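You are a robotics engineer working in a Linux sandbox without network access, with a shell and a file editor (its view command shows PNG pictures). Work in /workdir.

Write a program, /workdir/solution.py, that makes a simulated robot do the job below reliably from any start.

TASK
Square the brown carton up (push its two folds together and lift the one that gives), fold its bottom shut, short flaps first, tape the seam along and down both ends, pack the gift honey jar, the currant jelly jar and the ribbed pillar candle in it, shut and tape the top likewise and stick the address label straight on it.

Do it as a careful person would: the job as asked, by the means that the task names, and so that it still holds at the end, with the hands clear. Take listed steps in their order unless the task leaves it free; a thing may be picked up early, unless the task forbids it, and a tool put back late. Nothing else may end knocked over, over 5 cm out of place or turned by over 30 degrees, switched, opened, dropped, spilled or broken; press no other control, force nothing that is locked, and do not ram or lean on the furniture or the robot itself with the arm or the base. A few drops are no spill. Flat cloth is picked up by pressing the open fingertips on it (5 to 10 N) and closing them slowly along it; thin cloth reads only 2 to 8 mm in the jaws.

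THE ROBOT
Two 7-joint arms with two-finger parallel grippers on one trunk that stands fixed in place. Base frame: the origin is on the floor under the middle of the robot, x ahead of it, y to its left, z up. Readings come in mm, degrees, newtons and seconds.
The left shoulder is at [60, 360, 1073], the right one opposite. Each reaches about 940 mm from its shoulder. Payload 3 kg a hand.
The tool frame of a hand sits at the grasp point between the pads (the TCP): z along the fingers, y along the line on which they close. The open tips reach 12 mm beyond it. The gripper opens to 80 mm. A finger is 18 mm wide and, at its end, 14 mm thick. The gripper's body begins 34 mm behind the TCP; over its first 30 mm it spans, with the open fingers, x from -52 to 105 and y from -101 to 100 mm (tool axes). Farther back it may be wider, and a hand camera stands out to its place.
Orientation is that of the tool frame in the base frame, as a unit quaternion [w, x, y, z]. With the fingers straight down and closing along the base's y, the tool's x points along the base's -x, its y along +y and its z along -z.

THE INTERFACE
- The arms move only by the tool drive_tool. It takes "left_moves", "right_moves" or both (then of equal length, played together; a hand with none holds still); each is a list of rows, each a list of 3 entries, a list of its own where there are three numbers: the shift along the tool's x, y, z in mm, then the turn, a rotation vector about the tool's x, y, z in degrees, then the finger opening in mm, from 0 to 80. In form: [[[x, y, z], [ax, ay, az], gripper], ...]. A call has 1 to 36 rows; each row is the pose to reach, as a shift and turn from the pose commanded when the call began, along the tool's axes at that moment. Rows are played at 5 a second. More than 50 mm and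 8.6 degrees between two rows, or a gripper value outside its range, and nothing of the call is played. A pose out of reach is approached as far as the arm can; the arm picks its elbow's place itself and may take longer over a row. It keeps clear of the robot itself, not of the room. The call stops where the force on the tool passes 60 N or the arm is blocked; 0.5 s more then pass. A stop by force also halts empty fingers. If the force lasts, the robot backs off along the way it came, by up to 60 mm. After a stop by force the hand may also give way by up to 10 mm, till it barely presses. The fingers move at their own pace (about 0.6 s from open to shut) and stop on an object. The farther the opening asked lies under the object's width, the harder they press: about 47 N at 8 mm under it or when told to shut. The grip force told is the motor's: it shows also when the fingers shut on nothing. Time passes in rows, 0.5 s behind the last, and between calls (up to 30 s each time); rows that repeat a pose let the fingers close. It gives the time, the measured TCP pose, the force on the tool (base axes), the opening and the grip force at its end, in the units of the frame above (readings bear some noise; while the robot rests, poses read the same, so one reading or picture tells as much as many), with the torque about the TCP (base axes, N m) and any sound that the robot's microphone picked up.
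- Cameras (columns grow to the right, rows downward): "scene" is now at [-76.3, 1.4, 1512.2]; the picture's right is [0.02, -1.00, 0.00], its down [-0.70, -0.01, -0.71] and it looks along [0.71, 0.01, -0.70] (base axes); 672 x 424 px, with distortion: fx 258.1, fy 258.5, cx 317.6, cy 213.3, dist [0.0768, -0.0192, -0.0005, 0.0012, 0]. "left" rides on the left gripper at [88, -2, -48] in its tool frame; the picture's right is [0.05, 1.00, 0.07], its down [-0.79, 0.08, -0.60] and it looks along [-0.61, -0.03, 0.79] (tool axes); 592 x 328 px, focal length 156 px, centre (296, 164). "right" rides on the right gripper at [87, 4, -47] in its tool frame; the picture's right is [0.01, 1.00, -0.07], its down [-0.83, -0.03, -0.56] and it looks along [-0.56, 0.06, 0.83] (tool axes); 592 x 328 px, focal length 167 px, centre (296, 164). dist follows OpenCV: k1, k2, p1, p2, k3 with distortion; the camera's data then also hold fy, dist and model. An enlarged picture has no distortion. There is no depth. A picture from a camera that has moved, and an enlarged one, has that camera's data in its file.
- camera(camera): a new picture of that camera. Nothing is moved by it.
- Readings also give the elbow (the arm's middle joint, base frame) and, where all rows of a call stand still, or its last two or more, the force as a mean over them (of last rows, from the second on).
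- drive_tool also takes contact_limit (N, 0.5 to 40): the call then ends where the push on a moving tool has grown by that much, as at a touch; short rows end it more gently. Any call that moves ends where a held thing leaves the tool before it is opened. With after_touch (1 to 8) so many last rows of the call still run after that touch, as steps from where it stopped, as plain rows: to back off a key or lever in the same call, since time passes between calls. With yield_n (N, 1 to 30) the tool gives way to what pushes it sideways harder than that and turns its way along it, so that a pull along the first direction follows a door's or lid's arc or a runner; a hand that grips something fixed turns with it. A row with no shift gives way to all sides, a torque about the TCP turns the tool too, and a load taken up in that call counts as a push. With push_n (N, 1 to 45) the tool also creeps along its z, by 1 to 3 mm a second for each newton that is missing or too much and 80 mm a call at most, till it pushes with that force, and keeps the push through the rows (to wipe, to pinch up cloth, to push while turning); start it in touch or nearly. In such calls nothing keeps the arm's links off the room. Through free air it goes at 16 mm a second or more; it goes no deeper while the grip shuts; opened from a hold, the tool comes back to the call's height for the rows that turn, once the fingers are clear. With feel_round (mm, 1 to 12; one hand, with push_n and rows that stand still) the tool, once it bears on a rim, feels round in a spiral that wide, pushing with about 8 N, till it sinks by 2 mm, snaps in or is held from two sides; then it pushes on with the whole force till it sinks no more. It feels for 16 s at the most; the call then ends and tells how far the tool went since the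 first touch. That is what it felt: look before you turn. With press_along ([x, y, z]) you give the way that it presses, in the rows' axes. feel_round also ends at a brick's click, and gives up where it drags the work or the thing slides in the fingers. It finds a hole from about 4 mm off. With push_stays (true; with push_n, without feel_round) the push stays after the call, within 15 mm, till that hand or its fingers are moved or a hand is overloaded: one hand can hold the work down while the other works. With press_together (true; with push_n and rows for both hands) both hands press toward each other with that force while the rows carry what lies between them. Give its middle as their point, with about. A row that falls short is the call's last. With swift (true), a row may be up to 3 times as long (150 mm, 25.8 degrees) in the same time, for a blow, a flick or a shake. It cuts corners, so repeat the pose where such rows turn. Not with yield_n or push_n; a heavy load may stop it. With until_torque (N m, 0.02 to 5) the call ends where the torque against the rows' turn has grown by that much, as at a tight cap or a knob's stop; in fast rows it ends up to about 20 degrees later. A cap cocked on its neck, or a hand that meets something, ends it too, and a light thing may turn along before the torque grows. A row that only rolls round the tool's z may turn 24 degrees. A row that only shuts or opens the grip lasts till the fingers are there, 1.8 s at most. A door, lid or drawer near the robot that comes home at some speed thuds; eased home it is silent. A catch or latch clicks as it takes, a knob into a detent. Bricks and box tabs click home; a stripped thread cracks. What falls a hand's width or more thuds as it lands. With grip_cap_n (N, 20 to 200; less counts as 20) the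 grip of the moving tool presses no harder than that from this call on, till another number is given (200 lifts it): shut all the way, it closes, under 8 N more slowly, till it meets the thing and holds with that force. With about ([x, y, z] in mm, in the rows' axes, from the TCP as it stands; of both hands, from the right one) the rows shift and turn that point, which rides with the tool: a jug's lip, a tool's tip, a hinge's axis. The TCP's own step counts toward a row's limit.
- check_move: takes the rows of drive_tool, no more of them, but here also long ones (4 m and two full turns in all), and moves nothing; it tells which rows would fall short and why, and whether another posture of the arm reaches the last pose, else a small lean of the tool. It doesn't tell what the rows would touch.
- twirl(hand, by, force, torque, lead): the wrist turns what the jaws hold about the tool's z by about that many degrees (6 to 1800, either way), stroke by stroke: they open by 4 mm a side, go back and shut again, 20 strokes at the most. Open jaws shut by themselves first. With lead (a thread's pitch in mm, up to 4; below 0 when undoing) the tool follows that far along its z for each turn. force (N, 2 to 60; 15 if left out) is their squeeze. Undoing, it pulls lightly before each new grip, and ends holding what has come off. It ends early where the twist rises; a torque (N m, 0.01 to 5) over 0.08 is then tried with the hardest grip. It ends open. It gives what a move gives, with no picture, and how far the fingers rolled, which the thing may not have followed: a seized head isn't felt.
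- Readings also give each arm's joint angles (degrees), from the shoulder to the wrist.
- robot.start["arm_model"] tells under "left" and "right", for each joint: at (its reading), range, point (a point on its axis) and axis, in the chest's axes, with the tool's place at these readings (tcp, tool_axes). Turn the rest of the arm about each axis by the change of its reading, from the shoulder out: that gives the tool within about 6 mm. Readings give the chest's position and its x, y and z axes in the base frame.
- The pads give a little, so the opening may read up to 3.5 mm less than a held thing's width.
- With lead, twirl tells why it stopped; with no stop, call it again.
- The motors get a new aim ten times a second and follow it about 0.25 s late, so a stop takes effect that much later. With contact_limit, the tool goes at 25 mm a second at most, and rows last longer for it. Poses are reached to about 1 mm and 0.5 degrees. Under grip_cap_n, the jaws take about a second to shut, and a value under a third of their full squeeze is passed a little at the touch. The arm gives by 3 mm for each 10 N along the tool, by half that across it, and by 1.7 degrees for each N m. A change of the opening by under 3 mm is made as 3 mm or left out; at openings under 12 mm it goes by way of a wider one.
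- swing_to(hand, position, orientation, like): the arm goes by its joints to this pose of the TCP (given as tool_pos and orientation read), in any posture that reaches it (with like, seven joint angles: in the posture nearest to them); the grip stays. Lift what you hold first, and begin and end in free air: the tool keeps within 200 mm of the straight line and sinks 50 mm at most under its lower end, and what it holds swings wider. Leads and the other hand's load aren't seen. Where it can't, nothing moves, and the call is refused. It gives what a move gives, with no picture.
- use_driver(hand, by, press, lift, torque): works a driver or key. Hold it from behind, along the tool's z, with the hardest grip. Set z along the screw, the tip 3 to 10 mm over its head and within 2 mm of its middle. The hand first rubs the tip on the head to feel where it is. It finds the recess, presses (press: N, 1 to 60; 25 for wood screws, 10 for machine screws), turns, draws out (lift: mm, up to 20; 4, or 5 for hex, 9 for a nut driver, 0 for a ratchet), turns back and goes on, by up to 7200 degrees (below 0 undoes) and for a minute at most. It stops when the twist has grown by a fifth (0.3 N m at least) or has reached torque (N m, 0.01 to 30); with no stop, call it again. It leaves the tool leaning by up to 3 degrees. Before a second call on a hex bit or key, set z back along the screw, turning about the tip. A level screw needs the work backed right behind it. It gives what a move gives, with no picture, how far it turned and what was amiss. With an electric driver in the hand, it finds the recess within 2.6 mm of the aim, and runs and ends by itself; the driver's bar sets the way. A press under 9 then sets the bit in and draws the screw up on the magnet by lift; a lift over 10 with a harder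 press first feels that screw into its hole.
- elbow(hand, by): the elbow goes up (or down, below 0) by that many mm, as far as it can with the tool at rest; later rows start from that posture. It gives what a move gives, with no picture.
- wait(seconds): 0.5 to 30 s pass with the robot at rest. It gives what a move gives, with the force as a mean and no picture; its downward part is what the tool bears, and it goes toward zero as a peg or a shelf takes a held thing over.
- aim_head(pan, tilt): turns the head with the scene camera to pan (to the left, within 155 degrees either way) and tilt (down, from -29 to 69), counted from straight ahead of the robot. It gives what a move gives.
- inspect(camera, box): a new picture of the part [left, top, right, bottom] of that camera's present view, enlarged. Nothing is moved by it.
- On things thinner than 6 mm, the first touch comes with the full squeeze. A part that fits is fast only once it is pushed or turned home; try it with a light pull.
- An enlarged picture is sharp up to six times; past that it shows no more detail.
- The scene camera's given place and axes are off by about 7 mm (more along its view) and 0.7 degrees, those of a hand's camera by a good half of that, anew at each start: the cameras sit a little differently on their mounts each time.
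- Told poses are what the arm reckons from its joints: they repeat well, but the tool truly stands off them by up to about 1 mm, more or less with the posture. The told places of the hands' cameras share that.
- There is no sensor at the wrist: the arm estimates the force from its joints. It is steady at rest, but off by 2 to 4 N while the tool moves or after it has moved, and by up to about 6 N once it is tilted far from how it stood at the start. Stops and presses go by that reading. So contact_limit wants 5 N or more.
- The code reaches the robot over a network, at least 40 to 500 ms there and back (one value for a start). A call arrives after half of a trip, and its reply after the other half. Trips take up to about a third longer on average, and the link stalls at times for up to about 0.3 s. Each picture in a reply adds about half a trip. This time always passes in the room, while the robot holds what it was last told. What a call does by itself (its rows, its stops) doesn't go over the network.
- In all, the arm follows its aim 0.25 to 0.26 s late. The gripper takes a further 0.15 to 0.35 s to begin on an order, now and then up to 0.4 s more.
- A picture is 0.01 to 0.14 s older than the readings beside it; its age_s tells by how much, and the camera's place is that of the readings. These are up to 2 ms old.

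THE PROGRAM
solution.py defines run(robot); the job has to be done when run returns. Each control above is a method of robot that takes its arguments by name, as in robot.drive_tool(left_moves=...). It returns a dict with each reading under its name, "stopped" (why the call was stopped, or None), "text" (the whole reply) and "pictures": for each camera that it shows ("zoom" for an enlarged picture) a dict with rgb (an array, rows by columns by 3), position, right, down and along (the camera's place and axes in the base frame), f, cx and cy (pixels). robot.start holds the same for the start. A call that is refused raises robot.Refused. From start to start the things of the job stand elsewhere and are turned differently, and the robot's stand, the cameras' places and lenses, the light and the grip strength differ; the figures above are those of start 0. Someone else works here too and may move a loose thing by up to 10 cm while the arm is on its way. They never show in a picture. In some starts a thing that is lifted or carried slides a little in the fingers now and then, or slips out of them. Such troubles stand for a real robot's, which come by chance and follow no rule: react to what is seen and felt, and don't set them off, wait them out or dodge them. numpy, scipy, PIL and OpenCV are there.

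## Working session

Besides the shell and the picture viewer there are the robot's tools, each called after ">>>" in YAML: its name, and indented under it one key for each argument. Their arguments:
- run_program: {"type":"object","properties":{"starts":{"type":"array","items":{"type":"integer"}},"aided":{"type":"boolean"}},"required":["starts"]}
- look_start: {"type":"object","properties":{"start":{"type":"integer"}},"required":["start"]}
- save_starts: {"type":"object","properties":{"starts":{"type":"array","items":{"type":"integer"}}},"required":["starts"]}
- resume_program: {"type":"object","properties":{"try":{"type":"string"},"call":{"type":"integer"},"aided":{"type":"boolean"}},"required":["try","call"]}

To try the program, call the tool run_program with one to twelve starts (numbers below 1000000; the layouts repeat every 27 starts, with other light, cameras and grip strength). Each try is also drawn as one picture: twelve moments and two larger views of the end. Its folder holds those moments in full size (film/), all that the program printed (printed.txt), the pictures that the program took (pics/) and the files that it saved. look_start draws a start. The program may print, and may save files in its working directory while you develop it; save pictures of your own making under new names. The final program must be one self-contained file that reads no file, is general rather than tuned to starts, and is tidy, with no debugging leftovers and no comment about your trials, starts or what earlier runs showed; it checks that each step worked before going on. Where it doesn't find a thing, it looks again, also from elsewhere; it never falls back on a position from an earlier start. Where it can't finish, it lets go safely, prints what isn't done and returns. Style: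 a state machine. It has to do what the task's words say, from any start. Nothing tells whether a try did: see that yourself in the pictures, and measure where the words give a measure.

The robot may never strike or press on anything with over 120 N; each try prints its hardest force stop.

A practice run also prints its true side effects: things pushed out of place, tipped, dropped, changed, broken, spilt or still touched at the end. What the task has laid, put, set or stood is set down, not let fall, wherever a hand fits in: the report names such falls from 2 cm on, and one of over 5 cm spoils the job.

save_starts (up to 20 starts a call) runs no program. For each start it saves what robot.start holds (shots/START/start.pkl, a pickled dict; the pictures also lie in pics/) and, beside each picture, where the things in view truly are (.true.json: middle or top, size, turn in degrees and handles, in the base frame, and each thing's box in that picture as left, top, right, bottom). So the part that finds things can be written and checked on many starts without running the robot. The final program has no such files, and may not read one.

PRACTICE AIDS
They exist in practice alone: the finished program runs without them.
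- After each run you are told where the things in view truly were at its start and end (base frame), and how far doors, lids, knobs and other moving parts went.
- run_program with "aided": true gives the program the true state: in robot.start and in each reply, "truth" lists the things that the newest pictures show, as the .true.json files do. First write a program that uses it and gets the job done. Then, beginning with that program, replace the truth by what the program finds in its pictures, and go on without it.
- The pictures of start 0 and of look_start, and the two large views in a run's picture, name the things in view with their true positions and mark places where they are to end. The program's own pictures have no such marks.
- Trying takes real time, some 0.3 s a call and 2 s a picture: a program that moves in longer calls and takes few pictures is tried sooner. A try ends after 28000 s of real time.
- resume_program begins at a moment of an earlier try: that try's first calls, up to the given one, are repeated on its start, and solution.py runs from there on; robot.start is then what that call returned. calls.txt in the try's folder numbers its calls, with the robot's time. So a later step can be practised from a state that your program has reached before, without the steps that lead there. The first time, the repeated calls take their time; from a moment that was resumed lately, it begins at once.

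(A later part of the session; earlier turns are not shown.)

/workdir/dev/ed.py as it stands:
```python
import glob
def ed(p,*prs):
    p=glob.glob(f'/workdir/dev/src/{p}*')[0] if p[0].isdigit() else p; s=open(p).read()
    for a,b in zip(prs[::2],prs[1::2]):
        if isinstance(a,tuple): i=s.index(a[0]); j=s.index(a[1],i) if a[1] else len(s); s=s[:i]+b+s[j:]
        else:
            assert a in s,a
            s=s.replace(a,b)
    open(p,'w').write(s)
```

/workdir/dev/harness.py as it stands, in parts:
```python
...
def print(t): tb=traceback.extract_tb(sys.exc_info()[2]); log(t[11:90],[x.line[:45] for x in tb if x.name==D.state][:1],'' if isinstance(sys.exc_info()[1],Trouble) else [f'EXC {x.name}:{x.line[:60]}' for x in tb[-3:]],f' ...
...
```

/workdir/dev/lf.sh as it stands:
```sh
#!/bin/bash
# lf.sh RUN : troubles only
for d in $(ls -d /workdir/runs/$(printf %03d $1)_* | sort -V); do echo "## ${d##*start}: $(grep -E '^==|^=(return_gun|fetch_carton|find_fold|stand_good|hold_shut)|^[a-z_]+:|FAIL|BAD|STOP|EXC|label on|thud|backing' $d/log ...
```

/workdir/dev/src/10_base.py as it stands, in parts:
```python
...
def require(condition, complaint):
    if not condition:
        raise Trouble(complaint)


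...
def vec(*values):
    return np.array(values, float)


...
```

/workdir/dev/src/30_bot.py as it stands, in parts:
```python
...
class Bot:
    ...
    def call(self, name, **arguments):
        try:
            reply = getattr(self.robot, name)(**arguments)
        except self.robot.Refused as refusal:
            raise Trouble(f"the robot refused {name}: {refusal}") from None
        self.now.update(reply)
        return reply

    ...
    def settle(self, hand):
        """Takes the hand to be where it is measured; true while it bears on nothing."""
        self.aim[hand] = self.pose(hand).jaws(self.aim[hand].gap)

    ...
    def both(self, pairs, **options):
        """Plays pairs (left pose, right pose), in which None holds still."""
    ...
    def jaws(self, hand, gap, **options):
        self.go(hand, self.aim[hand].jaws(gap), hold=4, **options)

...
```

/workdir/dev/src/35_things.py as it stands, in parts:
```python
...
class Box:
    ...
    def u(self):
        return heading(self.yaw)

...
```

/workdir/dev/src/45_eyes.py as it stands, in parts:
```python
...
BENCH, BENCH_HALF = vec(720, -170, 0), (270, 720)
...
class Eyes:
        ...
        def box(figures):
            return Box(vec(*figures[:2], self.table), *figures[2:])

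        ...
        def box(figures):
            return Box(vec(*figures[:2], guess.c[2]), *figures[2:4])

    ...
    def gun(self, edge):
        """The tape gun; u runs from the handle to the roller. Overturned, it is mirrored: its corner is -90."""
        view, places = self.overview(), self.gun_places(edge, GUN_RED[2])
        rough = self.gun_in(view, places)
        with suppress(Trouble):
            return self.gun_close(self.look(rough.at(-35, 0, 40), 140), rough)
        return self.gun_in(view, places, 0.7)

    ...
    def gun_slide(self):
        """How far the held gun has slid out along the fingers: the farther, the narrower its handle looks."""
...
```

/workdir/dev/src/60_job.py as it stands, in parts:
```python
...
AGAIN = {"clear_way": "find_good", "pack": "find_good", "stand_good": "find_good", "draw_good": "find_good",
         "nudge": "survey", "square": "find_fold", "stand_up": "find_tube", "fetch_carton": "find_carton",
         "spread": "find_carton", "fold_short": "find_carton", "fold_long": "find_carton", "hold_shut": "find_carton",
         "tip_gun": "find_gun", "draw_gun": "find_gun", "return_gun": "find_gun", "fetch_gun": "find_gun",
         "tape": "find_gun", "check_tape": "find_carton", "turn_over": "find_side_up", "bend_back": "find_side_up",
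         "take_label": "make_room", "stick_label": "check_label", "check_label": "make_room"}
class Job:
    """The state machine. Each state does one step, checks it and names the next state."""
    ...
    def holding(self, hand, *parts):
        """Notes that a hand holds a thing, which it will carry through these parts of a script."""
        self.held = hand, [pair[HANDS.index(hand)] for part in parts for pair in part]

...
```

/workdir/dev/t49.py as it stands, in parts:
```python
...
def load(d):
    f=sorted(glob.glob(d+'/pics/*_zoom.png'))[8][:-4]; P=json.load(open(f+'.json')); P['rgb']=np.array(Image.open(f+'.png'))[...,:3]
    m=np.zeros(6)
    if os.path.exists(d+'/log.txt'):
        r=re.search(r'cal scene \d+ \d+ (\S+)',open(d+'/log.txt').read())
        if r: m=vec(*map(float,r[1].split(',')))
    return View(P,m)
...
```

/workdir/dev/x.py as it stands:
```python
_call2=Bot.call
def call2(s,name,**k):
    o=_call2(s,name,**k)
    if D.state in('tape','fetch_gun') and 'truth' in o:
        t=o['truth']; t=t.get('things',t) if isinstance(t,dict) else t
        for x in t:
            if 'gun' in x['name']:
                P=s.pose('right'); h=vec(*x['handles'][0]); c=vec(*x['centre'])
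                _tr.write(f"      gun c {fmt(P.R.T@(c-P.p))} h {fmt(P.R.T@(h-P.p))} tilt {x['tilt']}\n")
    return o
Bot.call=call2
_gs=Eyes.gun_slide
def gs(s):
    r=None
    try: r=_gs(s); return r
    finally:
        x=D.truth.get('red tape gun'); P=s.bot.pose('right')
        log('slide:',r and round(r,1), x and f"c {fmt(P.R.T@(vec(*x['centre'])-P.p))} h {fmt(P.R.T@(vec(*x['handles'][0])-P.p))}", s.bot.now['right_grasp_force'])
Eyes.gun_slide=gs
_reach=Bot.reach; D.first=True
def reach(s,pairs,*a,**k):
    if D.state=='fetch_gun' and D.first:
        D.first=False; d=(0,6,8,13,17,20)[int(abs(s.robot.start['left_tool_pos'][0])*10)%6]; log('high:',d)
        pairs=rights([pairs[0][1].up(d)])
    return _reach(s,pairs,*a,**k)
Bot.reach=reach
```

```bash
cd /workdir/dev; d=../runs/144_start23; sed -n '/=fetch_gun/,$p' $d/log.txt | cut -c1-150; grep -vE "^      gun" $d/trace.txt | sed -E 's/\| l[^|]*\|/|/' | awk '$1>=216 && $1<=252' | cut -c1-140; ls $d/pics | grep png | tail -22 | tr '\n' ' '; python - <<'EOF'
import pickle,glob
for f in sorted(glob.glob('/workdir/runs/144_start23/see_*gun*'))+sorted(glob.glob('/workdir/runs/144_start17/see_*gun*')):
    d=pickle.load(open(f,'rb')); t=d['truth'].get('red tape gun'); print(f[18:],t and (t['centre'],t['yaw'],t['tilt'],t['handles']))
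EOF
```

```text
=fetch_gun@187
high: 17
slide: 13.5 c -40,17,17 h 53,0,15 41.4
fetch_gun: the gun has slid toward the fingertips ['require(eyes.gun_slide() < 9, "the gun has sl']  @198
=find_gun@207
=fetch_gun@209
 [217] call2:1 r 710,-629,905 F-0,1,-0 g0 STOP  row 8 (right hand): the held thing left the tool; the commanded pose is no
fetch_gun: stopped in row 8 (right hand): the held thing left the tool; the com ['bot.both(script["lift"], step=20)']  @217
=find_gun@222
=return_gun@224
return_gun: a hand met something in its way ['bot.reach(script["reach"])']  @228
=find_gun@232
=draw_gun@234
 [239] call2:1 r 674,-589,811 F0,0,1 g0 STOP  row 16 (right hand): the force on the tool passed its limit at 60 N (the r
draw_gun: stopped in row 16 (right hand): the force on the tool passed its limi ['self.draw_by_roll([(roll, roll + unit(goal - ']  @239
=find_gun@244
=return_gun@246
   plan 1/4 margin -20
return_gun: a hand met something in its way ['bot.reach(script["reach"])']  @250
=find_gun@254
=draw_gun@256
=find_gun@265
=return_gun@267
return_gun: a hand met something in its way ['bot.reach(script["reach"])']  @271
== end @278 t=678
    end  ('634,-210,867', -29.0, 90) ('673,-138,909', -29.0)
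216 536s driv fetch_gun>jaws>call2  | r* 710,-628,767 F0,2,0 T-0.2,-0.3,0.1 g22.0/42 | 
217 538s driv fetch_gun>call2 lift | r* 710,-629,905 F0,1,0 T-0.1,0,-0.3 g0/32 | stopped in row 8 (right hand): the held thing left the tool
218 540s wait back_off>goes_well>call2  | r 710,-629,905 F0,1,0 T-0.1,0,-0.3 g0/32 | 
219 543s driv _off>goes_well>let_go>jaws>call2  | r* 710,-629,905 F0,1,0 T-0.1,0,-0.3 g16.0/0 | 
220 545s driv back_off>goes_well>rise>call2  | r* 710,-628,1028 F1,-1,0 T0.2,0,-0.1 g16.0/0 | 
221 547s driv back_off>goes_well>park>call2  | r* 595,-581,1069 F1,1,0 T-0.1,0.1,-0.2 g16.0/0 | 
222 549s swin k_off>goes_well>park>swing>call2  | r* 400,-450,1301 F0,1,-1 T-0.1,0,-0.1 g16.0/0 | 
223 0s insp find_gun>seek>gun>overview>call2  | | 
224 0s insp find_gun>seek>gun>call2  | | 
225 553s driv return_gun>begin>swing>call2  | r* 400,-450,1301 F1,1,0 T-0.1,0.1,-0.1 g66.2/0 | 
226 556s swin return_gun>begin>swing>call2  | r* 534,-694,1069 F1,2,1 T-0.2,0.1,-0.2 g66.2/0 | 
227 559s driv return_gun>call2 approach | r* 667,-786,808 F0,2,1 T-0.2,0.1,-0.2 g66.2/0 | 
228 562s driv return_gun>reach>reach>call2  | r* 679,-768,775 F0,1,0 T-0.2,0,-0.1 g66.2/0 |  TOUCH
229 564s wait back_off>goes_well>call2  | r 679,-768,775 F0,1,0 T-0.2,0,-0.1 g66.2/0 | 
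230 566s driv back_off>goes_well>rise>call2  | r* 679,-768,905 F1,1,-1 T-0.2,0.1,-0.1 g66.2/0 | 
231 568s driv back_off>goes_well>park>call2  | r* 544,-680,1067 F1,2,-1 T-0.2,0,-0.1 g66.2/0 | 
232 572s swin k_off>goes_well>park>swing>call2  | r* 400,-450,1300 F0,1,0 T-0.1,0.1,-0.1 g66.2/0 | 
233 0s insp find_gun>seek>gun>overview>call2  | | 
234 0s insp find_gun>seek>gun>call2  | | 
235 575s driv n>draw_by_roll>begin>swing>call2  | r* 400,-450,1300 F0,1,0 T-0.1,0.1,-0.1 g0/31 | 
236 578s swin n>draw_by_roll>begin>swing>call2  | r* 606,-559,1068 F1,1,1 T-0.1,0.3,-0.1 g0/30 | 
237 580s driv draw_gun>draw_by_roll>call2 approach | r* 750,-612,849 F0,2,1 T-0.2,0,-0.1 g0/30 | 
238 584s driv un>draw_by_roll>draw>touch>call2  | r* 750,-612,811 F0,1,1 T0.1,0.1,-0.1 g0/30 |  TOUCH
239 588s driv draw_gun>draw_by_roll>draw>call2  | r* 674,-589,811 F0,0,1 T0,0.1,-0.2 g0/0 | stops so far: 1, the hardest at 60 N stopped in 
240 590s wait back_off>goes_well>call2  | r 674,-589,811 F0,0,1 T0,0.1,-0.2 g0/0 | 
241 592s driv _off>goes_well>let_go>jaws>call2  | r* 674,-589,811 F0,0,1 T0,0,-0.2 g16.0/0 | stops so far: 1, the hardest at 60 N
242 595s driv back_off>goes_well>rise>call2  | r* 674,-589,941 F1,2,-1 T-0.1,0.1,-0.1 g16.0/0 | stops so far: 1, the hardest at 60 N
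243 597s driv back_off>goes_well>park>call2  | r* 603,-562,1068 F0,1,0 T0,0,-0.2 g16.0/0 | stops so far: 1, the hardest at 60 N
244 600s swin k_off>goes_well>park>swing>call2  | r* 400,-450,1300 F1,1,0 T-0.1,0.1,-0.1 g16.0/0 | 
245 0s insp find_gun>seek>gun>overview>call2  | | 
246 0s insp find_gun>seek>gun>call2  | | 
247 604s driv return_gun>begin>swing>call2  | r* 400,-450,1300 F0,0,1 T-0.1,0,-0.1 g66.0/0 | stops so far: 1, the hardest at 60 N
248 606s swin return_gun>begin>swing>call2  | r* 538,-690,1068 F1,1,0 T-0.2,0,-0.1 g66.0/0 | 
249 609s driv return_gun>call2 approach | r* 676,-782,809 F0,0,1 T-0.1,0,-0.1 g66.0/0 | stops so far: 1, the hardest at 60 N
250 612s driv return_gun>reach>reach>call2  | r* 682,-768,784 F-1,1,5 T-0.1,0.3,0 g66.0/0 | stops so far: 1, the hardest at 60 N TOUCH
251 613s wait back_off>goes_well>call2  | r 681,-768,784 F1,1,1 T-0.1,0.1,-0.1 g66.0/0 | 
252 616s driv back_off>goes_well>rise>call2  | r* 682,-768,914 F1,2,-1 T-0.1,-0.2,-0.1 g66.0/0 | stops so far: 1, the hardest at 60 N
194_zoom.png 219_zoom.png 220_zoom.png 221_zoom.png 222_zoom.png 227_zoom.png 234_zoom.png 245_zoom.png 246_zoom.png 250_zoom.png 261_zoom.png 262_zoom.png 272_zoom.png 273_zoom.png 285_zoom.png 286_zoom.png 296_zoom.png 297_zoom.png 307_zoom.png 308_zoom.png 321_scene.png 322_zoom.png start23/see_0031_gun_.pkl None
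start23/see_0059_gun_.pkl None
start23/see_0078_gun_.pkl None
start23/see_0187_gun_.pkl None
start23/see_0209_gun_.pkl None
start23/see_0224_gun_.pkl None
start23/see_0234_gun_.pkl None
start23/see_0246_gun_.pkl None
start23/see_0256_gun_.pkl None
start23/see_0267_gun_.pkl None
start17/see_0032_gun_.pkl None
start17/see_0060_gun_.pkl None
start17/see_0089_gun_.pkl None
start17/see_0108_gun_.pkl None
start17/see_0137_gun_.pkl None
start17/see_0246_gun_.pkl None
start17/see_0265_gun_.pkl None
start17/see_0268_gun_.pkl None
start17/see_0282_gun_.pkl None
start17/see_0292_gun_.pkl None
start17/see_0303_gun_.pkl None
start17/see_0318_gun_.pkl ([808.0, -483.0, 767.0], 37.0, 0, [[744.0, -553.0, 767.0]])
start17/see_0400_gun_.pkl None
```

View /workdir/runs/144_start23/film.png

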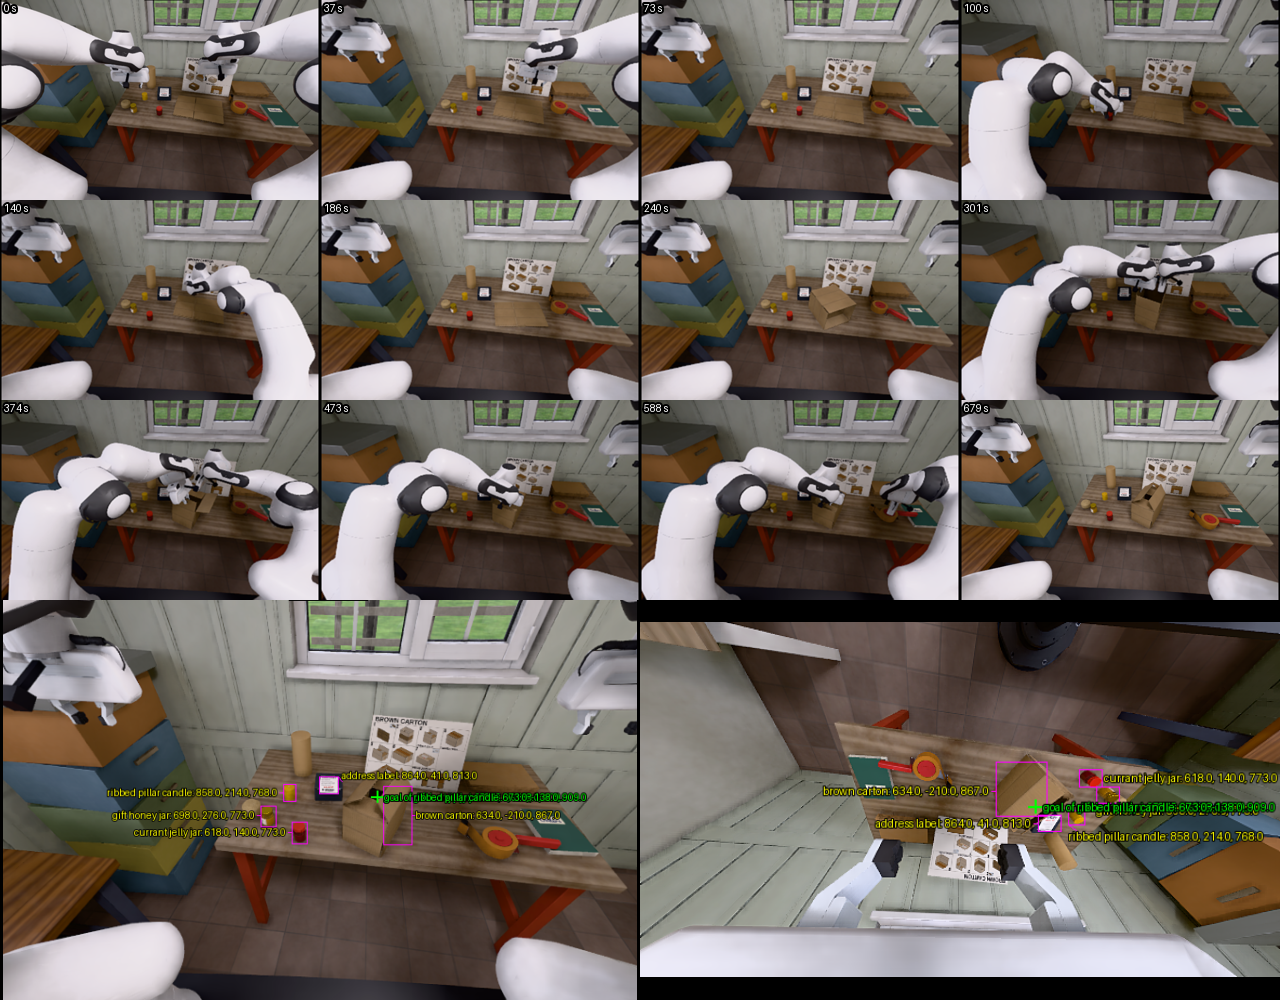

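```bash
cd /workdir/dev; grep -E "^239 " ../runs/144_start23/trace.txt | cut -c100-600; sed -n '/    def draw(self/,/^$/p' src/60_job.py; sed -n '/^def draw_script/,/^def /p' src/50_scripts.py; grep -vE "^      gun" ../runs/144_start23/trace.txt | sed -E 's/\| l[^|]*\|/|/' | awk '$1>=258 && $1<=271' | cut -c1-100;  grep -vE "^      gun" ../runs/144_start17/trace.txt | sed -E 's/\| l[^|]*\|/|/' | awk '($1>=256 && $1<=259) || ($1>=272 && $1<=276) || ($1>=285 && $1<=286)|| ($1>=295 && $1<=298)|| ($1>=306 && $1<=308)' | cut -c1-120; ls ../runs/144_start17/pics | grep png | tail -32 | tr '\n' ' '; sed -n '/^class Layout/,$p' src/58_room.py | head -60
```

```text
4,-589,811 F0,0,1 T0,0.1,-0.2 g0/0 | stops so far: 1, the hardest at 60 N stopped in row 16 (right hand): the force on the tool passed its limit at 60 N (the readings are from after the stop); the commanded pose is now the measured one STOP
    def draw(self, hand, script, name):
        """Bears on the thing under the fingertips, and draws it over the table."""
        bot = self.bot
        end, clear = (script[part][-1][HANDS.index(hand)] for part in ("draw", "leave"))
        require(bot.touch(hand, -Z * 60), f"the {name} is not felt")
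        bot.go(hand, end.up(bot.aim[hand].p[2] - end.p[2]), step=6, angle=4, hold=3, push_n=9)
        bot.jaws(hand, clear.gap)
        bot.both(script["leave"], step=15)
        bot.park(hand)

def draw_script(hand, top, goal, spin, gap, lean=0, trail=0):
    """Fingertips bear on the top of a thing and draw it over the table to goal.

    Spin is the hand's turn against the thing, and trail the angle by which the fingers trail behind the wrist.
    """
    def bearing(box):
        R = outreach(hand, box.c, lean) @ axes(-Z, x=heading(box.yaw + spin))
        R = turn(heading(azimuth(goal.c - top.c) + 90), trail) @ R
        return Pose.touching(box.c, R, FINGER_END * Z, gap)

    start, end = bearing(top), bearing(goal)
    loose = end.jaws(min(80, 3 * gap))
    return {"approach": only(hand, [start.by(Z * 90 - start.R[:, 2] * 40), start.up(45)]),
            "draw": only(hand, [start, end]),
            "leave": only(hand, [loose.up(3), loose.up(130)])}


def nudged(flat, wall, offset, travel):
258 628s swin n>draw_by_roll>begin>swing>call2  | r* 603,-565,1068 F0,1,1 T-0.2,0,-0.2 g0/32 | 
259 631s driv draw_gun>draw_by_roll>call2 approach | r* 674,-591,848 F1,1,0 T-0.1,0.1,-0.2 g0/32 | s
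260 635s driv un>draw_by_roll>draw>touch>call2  | r* 674,-591,811 F1,1,0 T-0.1,0.1,-0.1 g0/32 | stop
261 639s driv draw_gun>draw_by_roll>draw>call2  | r* 606,-567,811 F4,-1,8 T-0.1,0,-0.1 g0/32 | stops
262 641s driv gun>draw_by_roll>draw>jaws>call2  | r* 606,-567,811 F4,-1,8 T-0.1,0,-0.2 g0/32 | stops
263 644s driv draw_gun>draw_by_roll>draw>call2 leave | r* 603,-566,927 F1,0,0 T0,0.1,-0.2 g0/32 | st
264 646s driv gun>draw_by_roll>draw>park>call2  | r* 603,-566,1063 F1,0,0 T0,0.2,-0.1 g0/32 | stops 
265 649s swin aw_by_roll>draw>park>swing>call2  | r* 400,-450,1300 F0,2,0 T-0.1,0.1,-0.1 g0/32 | 
266 0s insp find_gun>seek>gun>overview>call2  | | 
267 0s insp find_gun>seek>gun>call2  | | 
268 652s driv return_gun>begin>swing>call2  | r* 400,-450,1300 F0,1,0 T-0.1,0.1,-0.1 g66.0/0 | stops
269 655s swin return_gun>begin>swing>call2  | r* 528,-703,1068 F1,2,0 T-0.2,0,0 g66.0/0 | 
270 658s driv return_gun>call2 approach | r* 610,-762,808 F1,1,0 T-0.1,0,0 g66.0/0 | stops so far: 1
271 661s driv return_gun>reach>reach>call2  | r* 614,-741,774 F0,1,0 T-0.1,0,-0.1 g66.0/0 | stops so
256 0s insp fetch_gun>gs>gun_slide>call2  | | 
257 521s wait back_off>goes_well>call2  | r 649,-371,1061 F1,-1,-5 T0.3,-0.1,0 g22.0/25 | 
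258 528s driv ack_off>goes_well>put_back>call2  | r* 792,-518,808 F2,0,1 T-0.2,0.4,0.2 g0/18 | stopped in row 32 (right 
259 530s wait ack_off>goes_well>put_back>call2  | r 792,-518,808 F2,0,1 T-0.2,0.3,0.2 g0/18 | 
272 546s driv n>draw_by_roll>begin>swing>call2  | r* 400,-450,1299 F2,-1,-1 T0.1,0.1,0.1 g0/20 | 
273 549s swin n>draw_by_roll>begin>swing>call2  | r* 634,-444,1068 F2,-1,0 T0,0.2,0 g0/19 | 
274 552s driv tip_gun>draw_by_roll>call2 approach | r* 832,-478,900 F2,-2,2 T0.1,0.3,0 g0/20 | 
275 556s driv un>draw_by_roll>draw>touch>call2  | r* 833,-479,861 F2,0,3 T0.1,0.4,0.1 g0/20 |  TOUCH
276 560s driv tip_gun>draw_by_roll>draw>call2  | r* 787,-444,810 F3,0,0 T0,0.4,0 g0/20 | 
285 576s driv return_gun>call2 approach | r* 739,-644,807 F2,0,0 T0,0.1,0.1 g66.3/0 | 
286 579s driv return_gun>reach>reach>call2  | r* 753,-627,774 F2,-2,-1 T0.1,0.1,0.2 g66.3/0 |  TOUCH
295 595s driv draw_gun>draw_by_roll>call2 approach | r* 841,-483,848 F4,-1,0 T0.1,0.4,0.1 g0/19 | 
296 599s driv un>draw_by_roll>draw>touch>call2  | r* 842,-483,812 F3,-2,0 T0.2,0.3,0.1 g0/20 |  TOUCH
297 605s driv draw_gun>draw_by_roll>draw>call2  | r* 731,-561,808 F3,-1,10 T0.3,0.5,0 g0/19 | 
298 606s driv gun>draw_by_roll>draw>jaws>call2  | r* 731,-561,808 F3,-1,10 T0.3,0.5,0 g0/19 | 
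306 620s driv return_gun>call2 approach | r* 610,-714,808 F4,-1,0 T0.1,0.3,0.2 g66.0/0 | 
307 623s driv return_gun>reach>reach>call2  | r* 627,-696,769 F3,1,0 T-0.2,0.2,0.3 g66.0/0 | 
308 626s driv return_gun>jaws>call2  | r* 627,-696,769 F2,1,0 T-0.1,0.1,0.5 g22.0/20 | 
256_zoom.png 281_zoom.png 282_zoom.png 283_zoom.png 284_zoom.png 288_zoom.png 295_zoom.png 303_zoom.png 304_zoom.png 307_zoom.png 308_zoom.png 310_zoom.png 311_zoom.png 321_zoom.png 322_zoom.png 332_zoom.png 333_zoom.png 344_zoom.png 345_zoom.png 360_zoom.png 361_zoom.png 366_zoom.png 372_zoom.png 447_zoom.png 448_zoom.png 449_zoom.png 450_zoom.png 451_zoom.png 452_zoom.png 456_zoom.png 459_scene.png 460_zoom.png class Layout:
    """Finds room for the work between the table's edge, the label's feeder, the tape gun and the string."""

    def __init__(self, edge, label, gun, ball):
        self.edge = edge
        feeder = [[*label.at(along, across), 22] for along in (-14, 26, 66) for across in (-40, 0, 40)]
        feeder += [[*label.at(-38, across), 20] for across in (-20, 20)]
        parts = ((37, 8, 56), (105, -35, 25), (139, -54, 14), (-40, -18, 18), (-90, -18, 16), (-140, -18, 16))
        self.fixtures = np.array(feeder + [[*gun.at(along, across, 54), radius] for along, across, radius in parts])
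        if ball is not None:
            self.fixtures = np.vstack([self.fixtures, [*ball + Z * 30, BALL_RADIUS]])
        self.spot, self.work_balls = self._work_spot()

    def inside(self, point):
        return (point - self.edge.c) @ self.edge.u

    def _work_spot(self):
        """Where the carton is to stand, and balls for all that comes low over the table there."""
        high, low = (Box(vec(*HANDIEST, self.edge.c[2] + up), WORK_YAW) for up in (ON_FLAPS, ON_BOTTOM))
        shut = card_balls(slabs(low, SHUT, SHUT))
        work = np.vstack([shut, card_balls(slabs(low, (-42, 0, -100, -120), SHUT)), [*low.at(170, 0, 20), 35],
                          hand_balls(flip_script(high, low, (16, 0), 0)), hand_balls(spread_script(low, low, True)),
                          hand_balls(long_flaps_script(low, (0, 0, -55, -70), (1, 1), 0))])

        def cost(shift):
            moved = vec(*shift, 0, 0)
            c = low.c + moved[:3]
            faults = (4 - room(work + moved, self.fixtures).min(), 22 - room(shut + moved, self.fixtures).min(),
                      stretch("left", c) - 822, stretch("right", c) - 665, (122 - self.inside(c)) / 2)
            return norm(moved * (1.5, 1, 0, 0)) + 5 * np.maximum(faults, 0).sum()

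        shift = vec(*min(product(range(-40, 41, 10), range(-110, 41, 10)), key=cost), 0, 0)
        return low.at(up=-ON_BOTTOM) + shift[:3], work + shift

    def _lying_places(self, flat):
        """Places where the carton may come to lie as it is opened, each with its cost."""
        if stretch("left", flat.at(-110)) < 785 and stretch("right", flat.at(282)) < 810:
            for shift in product((0, 35, -35, 70, -70), (0, 40, -40, 80, -80)):
                c = flat.c + vec(*shift, 0)
                if c[0] > 590 and c[1] > -300 and stretch("right", c) < 675 and self.inside(c) > 90:
                    yield norm(shift) / 70 + ((flat.yaw - LYING_YAW) / 35) ** 2, Box(c, LYING_YAW)

    def openings(self, flat):
        """Ways to open the flat carton that keep clear of the fixtures and begin differently, the easiest first."""
        once = list(self._nudges(flat))
        twice = [(cost + more, first + second) for cost, first in once for more, second in self._nudges(first[0][1])]
        ways = [(cost + more, steps, lying) for cost, steps in [(0, []), *once, *twice, *self._slides(flat)]
                for more, lying in self._lying_places(steps[-1][1] if steps else flat)]
        least = np.minimum(room(card_balls(lying_slabs(flat)), self.fixtures) - 6, 8)
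        offered = set()
        for _, steps, lying in sorted(ways, key=lambda way: way[0]):
            if steps and steps[0][0] in offered:
                continue
            rests = [end for _, end in steps] or [flat]
            cards = card_balls(*map(lying_slabs, rests + [lying, replace(lying, corner=141)]))
            if (room(cards, self.fixtures) > least).all():
                scripts = [make_script() for make_script, _ in steps] + [square_script(rests[-1], lying)]
                hands = np.vstack([hand_balls(script) for script in scripts])
                if room(hands, self.fixtures).min() > 6:
                    offered.update(make_script for make_script, _ in steps[:1])
```

```bash
cd /workdir/dev; p=../runs/144_start23/pics; python mont.py -c 3 -w 600 $p/222_zoom.png $p/262_zoom.png $p/285_zoom.png $p/286_zoom.png $p/307_zoom.png $p/308_zoom.png
```

```text
/workdir/runs/144_start0 (1800, 752) ['222_zoom.png', '262_zoom.png', '285_zoom.png', '286_zoom.png', '307_zoom.png', '308_zoom.png']
```

View /tmp/m.png

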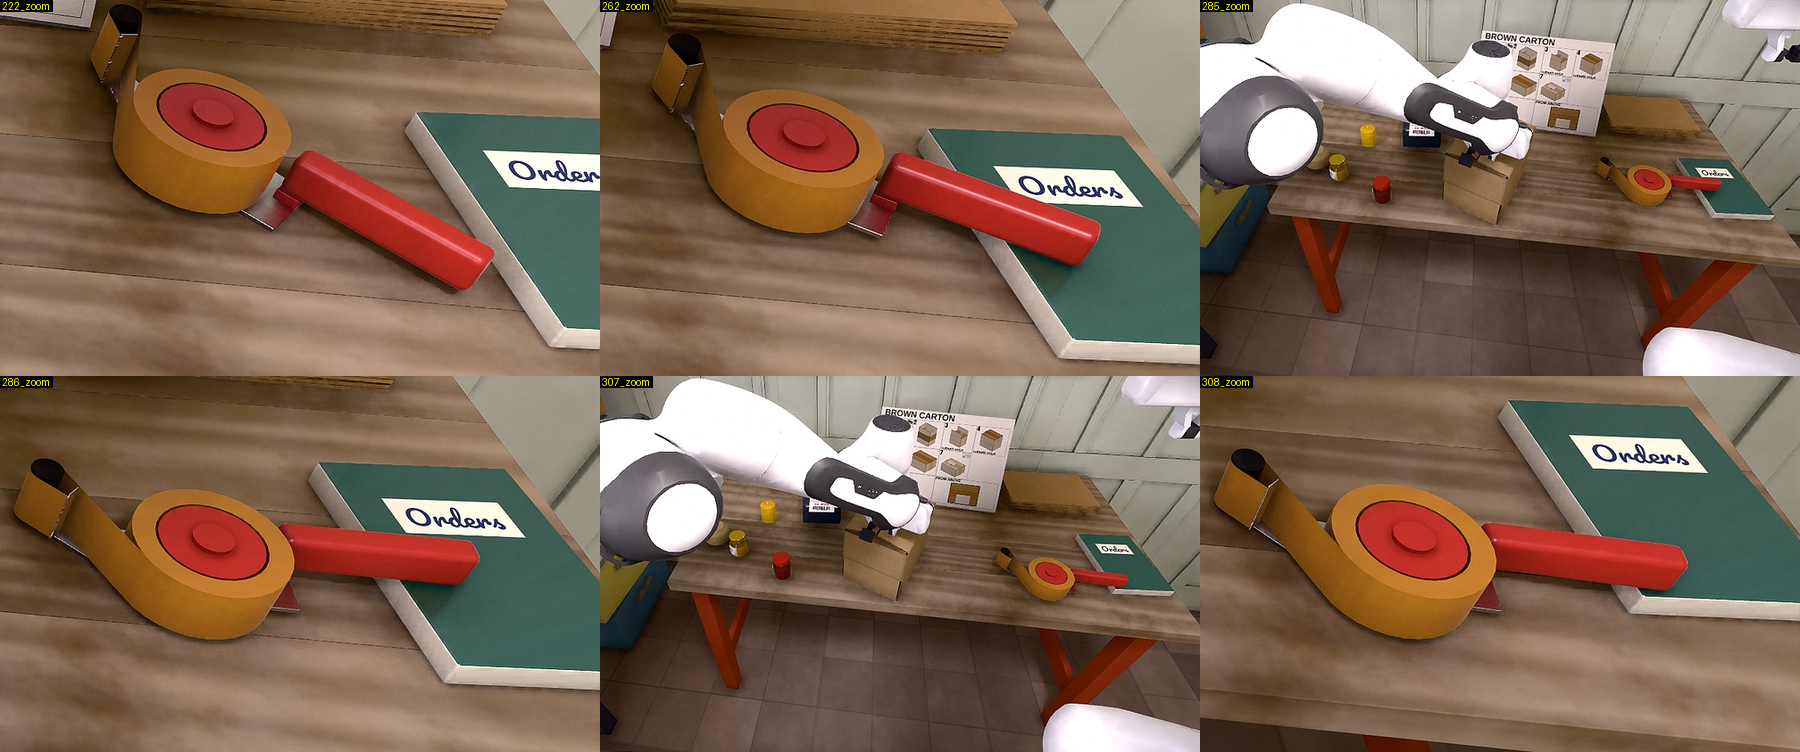

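```bash
cd /workdir/dev; cat > e1.py <<'EOF'
from ed import ed
ed('60', '''        goal = vec(BENCH[0], self.box.c[1] - 430, roll[2])
''', '''        goal = vec(BENCH[0], self.box.c[1] - 430 + 60 * max(0, self.gun.u[1]), roll[2])
''', '''        bot.both(script["approach"])
        bot.reach(script["reach"])
        bot.jaws("right", 0, grip_cap_n=20)
''', '''        bot.both(script["approach"])
        bot.reach(script["reach"], leeway=10)
        bot.jaws("right", 0, grip_cap_n=20)
''')
EOF
python e1.py; sed -i '/^_reach=Bot.reach/,$d' x.py; cat >> x.py <<'EOF'
def chk(s):
    s.bot.call('wait',seconds=0.5); s.bot.settle('right'); s.holding('right',s.taping['lift'],s.taping['bring'])
    require(s.eyes.gun_slide() < 9, "the gun has slid toward the fingertips"); return 'end'
Job.chk=chk; AGAIN['chk']='find_gun'
EOF
python lint.py 20; python b.py -r 144/23 224 -s turn_over
```

```text
[]
resume 144_start23 call 224
ok
```

>>> resume_program:
  try: "144_start23"
  call: 224
  aided: true

```text
start 23: the program ran to its end; ended at 808 s after 103 calls; force stops 0; side effects: none; picture: runs/145_start23/film.png
truly, at the start (base frame, mm): gift honey jar middle [698.0, 276.0, 773.0], turned -157.0 degrees; brown carton inside top [727.0, -155.0, 821.0], turned -102.0 degrees; currant jelly jar middle [675.0, 73.0, 773.0], turned 143.0 degrees; ribbed pillar candle middle [858.0, 214.0, 768.0], turned -48.0 degrees; address label middle [864.0, 41.0, 813.0], turned -89.0 degrees; brown carton back bottom flap middle [647.0, -302.0, 749.0], turned to 0.0 degrees (shut 90.0, open 0.0); brown carton right bottom flap middle [644.0, -332.0, 742.0], turned to -0.0 degrees (shut 90.0, open 0.0); brown carton back wall middle [734.0, -321.0, 749.0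], turned to 178.0 degrees (shut 90.0, open 0.0); parcel string ball middle [748.0, 352.0, 768.0], turned -125.0 degrees; brown carton front bottom flap middle [681.0, -145.0, 740.0], turned to 0.0 degrees (shut 90.0, open 0.0); brown carton left bottom flap middle [692.0, -117.0, 746.0], turned to 0.0 degrees (shut 90.0, open 0.0); brown carton left wall middle [775.0, -135.0, 746.0], turned to 2.0 degrees (shut 90.0, open 0.0); brown carton back top flap middle [820.0, -340.0, 749.0], turned to 0.0 degrees (shut 90.0, open 0.0); brown carton left top flap middle [857.0, -153.0, 746.0], turned to 0.0 degrees (shut 90.0, open 0.0)
truly, at the end (base frame, mm): brown carton middle [639.0, -219.0, 867.0], turned -26.0 degrees; gift honey jar middle [698.0, 276.0, 773.0], turned -157.0 degrees; brown carton inside top [675.0, -146.0, 909.0], turned -26.0 degrees; currant jelly jar middle [618.0, 140.0, 773.0], turned 143.0 degrees; ribbed pillar candle middle [858.0, 214.0, 768.0], turned -48.0 degrees; address label middle [864.0, 41.0, 813.0], turned -89.0 degrees
truly, parts that move: brown carton back bottom flap turns from 90 (shut) to 0 (open) degrees: 0 at the start, -5.2 to 90.3 on the way, 90.3 at the end; brown carton right bottom flap turns from 90 (shut) to 0 (open) degrees: -0 at the start, -0 to 114.4 on the way, 90 at the end; brown carton back wall turns from 90 (shut) to 0 (open) degrees: 178 at the start, 45 to 178 on the way, 92.4 at the end; brown carton front bottom flap turns from 90 (shut) to 0 (open) degrees: 0 at the start, -134.4 to 90.3 on the way, 90.1 at the end; brown carton left bottom flap turns from 90 (shut) to 0 (open) degrees: 0 at the start, -0.5 to 115 on the way, 90 at the end; brown carton left wall turns from 90 (shut) to 0 (open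) degrees: 2 at the start, 2 to 135 on the way, 87.6 at the end; brown carton back top flap turns from 90 (shut) to 0 (open) degrees: 0 at the start, -0.2 to 5.5 on the way, 0.4 at the end; brown carton left top flap turns from 90 (shut) to 0 (open) degrees: 0 at the start, 0 to 0.4 on the way, 0.3 at the end
```

```bash
cd /workdir/dev; ./lf.sh 145; python b.py -r 143 254 -f chk -s turn_over
```

```text
## 23: =return_gun@224 slide: 3.2 c -41,18,-0 h 53,-0,-0 42.1 == turn_over @325 t=807 
resume 143_start356975 call 254
ok
```

>>> resume_program:
  try: "141_start356975"
  call: 258
  aided: true

```text
start 356975: the program ran to its end; ended at 784 s after 139 calls; force stops 0; side effects: none; picture: runs/146_start356975/film.png
truly, at the start (base frame, mm): gift honey jar middle [812.0, 178.0, 784.0], turned 29.0 degrees; brown carton inside top [691.0, -146.0, 832.0], turned -109.0 degrees; currant jelly jar middle [626.0, 36.0, 784.0], turned -145.0 degrees; ribbed pillar candle middle [718.0, 15.0, 779.0], turned 138.0 degrees; address label middle [864.0, 39.0, 824.0], turned -96.0 degrees; brown carton back bottom flap middle [594.0, -281.0, 760.0], turned to 0.0 degrees (shut 90.0, open 0.0); brown carton right bottom flap middle [587.0, -311.0, 753.0], turned to -0.0 degrees (shut 90.0, open 0.0); brown carton back wall middle [678.0, -310.0, 760.0], turned to 178.0 degrees (shut 90.0, open 0.0); brown carton front bottom flap middle [646.0, -130.0, 750.0], turned to 0.0 degrees (shut 90.0, open 0.0); brown carton left bottom flap middle [660.0, -103.0, 757.0], turned to 0.0 degrees (shut 90.0, open 0.0); brown carton left wall middle [740.0, -131.0, 757.0], turned to 2.0 degrees (shut 90.0, open 0.0); brown carton back top flap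 middle [761.0, -340.0, 760.0], turned to 0.0 degrees (shut 90.0, open 0.0); brown carton left top flap middle [820.0, -159.0, 757.0], turned to 0.0 degrees (shut 90.0, open 0.0); label feeder middle [889.0, 37.0, 786.0], turned -96.0 degrees
truly, at the end (base frame, mm): brown carton middle [659.0, -210.0, 878.0], turned -24.0 degrees; gift honey jar middle [812.0, 178.0, 784.0], turned 29.0 degrees; brown carton inside top [693.0, -136.0, 920.0], turned -24.0 degrees; currant jelly jar middle [638.0, 163.0, 784.0], turned -145.0 degrees; ribbed pillar candle middle [722.0, 161.0, 779.0], turned 138.0 degrees; address label middle [864.0, 39.0, 824.0], turned -96.0 degrees
truly, parts that move: brown carton back bottom flap turns from 90 (shut) to 0 (open) degrees: 0 at the start, -5.8 to 90.3 on the way, 90.2 at the end; brown carton right bottom flap turns from 90 (shut) to 0 (open) degrees: -0 at the start, -0 to 113.2 on the way, 89.9 at the end; brown carton back wall turns from 90 (shut) to 0 (open) degrees: 178 at the start, 45 to 178 on the way, 92.4 at the end; brown carton front bottom flap turns from 90 (shut) to 0 (open) degrees: 0 at the start, -135.7 to 90.3 on the way, 90.2 at the end; brown carton left bottom flap turns from 90 (shut) to 0 (open) degrees: 0 at the start, -1.3 to 112.4 on the way, 89.9 at the end; brown carton left wall turns from 90 (shut) to 0 (open) degrees: 2 at the start, 2 to 135 on the way, 87.6 at the end; brown carton back top flap turns from 90 (shut) to 0 (open) degrees: 0 at the start, -1.2 to 4.1 on the way, 1.5 at the end; brown carton left top flap turns from 90 (shut) to 0 (open) degrees: 0 at the start, 0 to 0.1 on the way, 0.1 at the end
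```

```bash
cd /workdir; cp dev/bak/final_140.py solution.py; cd dev; ./lf.sh 146
```

```text
## 356975: slide: 19.3 c -49,17,21 h 44,-1,22 61.6 chk: the gun has slid toward the fingertips ['require(s.eyes.gun_slide() < 9, "the gun has '] @256 [274] call2:1 r 683,-609,856 F-1,-1,-2 g0 STOP row 5 (right hand): the held thing left the tool; the commanded pose is no fetch_gun: stopped in row 5 (right hand): the held thing left the tool; the com ['bot.both(script["lift"], step=20)'] @274 slide: 0.8 c -41,18,-2 h 52,0,-2 61.0 [347] call2:1 r 679,-480,1009 F-1,-1,-1 g0 heard: thud STOP row 30 (right hand): the held thing left the tool; the commanded pos tape: stopped in row 30 (right hand): the held thing left the tool; the command ['bot.both(script["back"], step=30)'] @347 =return_gun@357 [361] call2:1 r 903,-302,843 F-0,1,-2 g0 the right forearm leant on something, up to 64 N STOP row 15 (right hand): the arm was draw_gun: stopped in row 15 (right hand): the arm was blocked (forearm on somet ['self.draw_by_roll([(roll, roll + unit(goal - '] =return_gun@369 [373] call2:1 r 904,-302,843 F0,1,-4 g0 the right forearm leant on something, up to 70 N STOP row 14 (right hand): the arm was b draw_gun: stopped in row 14 (right hand): the arm was blocked (forearm on somet ['self.draw_by_roll([(roll, roll + unit(goal - '] =return_gun@381 [385] call2:1 r 903,-301,844 F0,3,-2 g0 the right forearm leant on something, up to 68 N STOP row 14 (right hand): the arm was b draw_gun: stopped in row 14 (right hand): the arm was blocked (forearm on somet ['self.draw_by_roll([(roll, roll + unit(goal - '] == end @391 t=784 
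```

```bash
cd /workdir/dev; md5sum ../solution.py; d=../runs/146_start356975; awk '$1>=358 && $1<=362' $d/joints.txt; grep -E "^36[01] " $d/trace.txt | cut -c1-500; sed -n '/=return_gun@357/,+6p' $d/log.txt | cut -c1-120; ls $d/film; ls $d/pics | grep png | tr '\n' ' '; sed -n '/^def outreach/,/^$/p' src/*.py; sed -n '/def follow/,/^$/p' src/20_arm.py
```

```text
e531363c1f922fba7b7ce9084b38ef57  ../solution.py
358 -15,-34,0,117,0,97,-15 | -14,-34,-1,117,-0,97,-14 | 400,-450,1300
359 -15,-34,0,117,0,97,-15 | -3,-5,7,133,1,24,-9 | 639,-324,1078
360 -15,-34,0,117,0,97,-15 | 2,57,2,71,-2,24,-7 | 895,-308,858
361 -15,-34,0,117,0,97,-15 | 2,61,2,68,-2,21,-7 | 903,-302,843
360 722s driv draw_gun>draw_by_roll>call2 approach | l 400,450,1300 F1,0,0 T0.2,0.1,-0.2 g50.6/0 | r* 895,-308,858 F0,1,0 T0,0.2,-0.2 g0/46 | 
361 726s driv un>draw_by_roll>draw>touch>call2  | l 400,450,1300 F2,-1,1 T0.2,0.1,-0.2 g50.6/0 | r* 903,-302,843 F0,1,-2 T-0.1,0.2,-0.1 g0/46 | the right forearm leant on something, up to 64 N hardest press of base, trunk or arm so far: 64 N stops so far: 1 stopped in row 15 (right hand): the arm was blocked (forearm on something outside); the commanded pose is now the measured one STOP
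=return_gun@357
=draw_gun@357
 [361] call2:1 r 903,-302,843 F-0,1,-2 g0 the right forearm leant on something, up to 64 N STOP  row 15 (right hand): th
draw_gun: stopped in row 15 (right hand): the arm was blocked (forearm on somet ['self.draw_by_roll([(roll, roll + unit(
 [362] wait the right forearm leant on something, up to 9 N
 [363] call2:1 r 903,-302,841 F1,3,-1 g16 the right forearm leant on something, up to 8 N
 [364] call2:1 l 400,450,1300 F2,-1,0 g51 the right forearm leant on something, up to 5 N
00_0s.png
01_36s.png
02_80s.png
03_111s.png
04_147s.png
05_196s.png
06_272s.png
07_339s.png
08_421s.png
09_529s.png
10_729s.png
11_784s.png
300_zoom.png 310_zoom.png 311_zoom.png 315_zoom.png 326_zoom.png 327_zoom.png 331_zoom.png 337_zoom.png 406_zoom.png 407_zoom.png 419_zoom.png 420_zoom.png 431_zoom.png 432_zoom.png 444_scene.png 445_zoom.png def outreach(hand, point, more=0):
    """The turn that leans a hand back toward its shoulder, so that it gets to a far point."""
    inward = heading(azimuth(SHOULDERS[hand] - point[:2]))
    return turn(np.cross(Z, inward), np.interp(stretch(hand, point), [740, 850], [0, 30]) + more)

    def follow(self, q, path, floor, laden=False):
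        """Joint tracks along a path, and how far each stays from limits, trunk and table.
```

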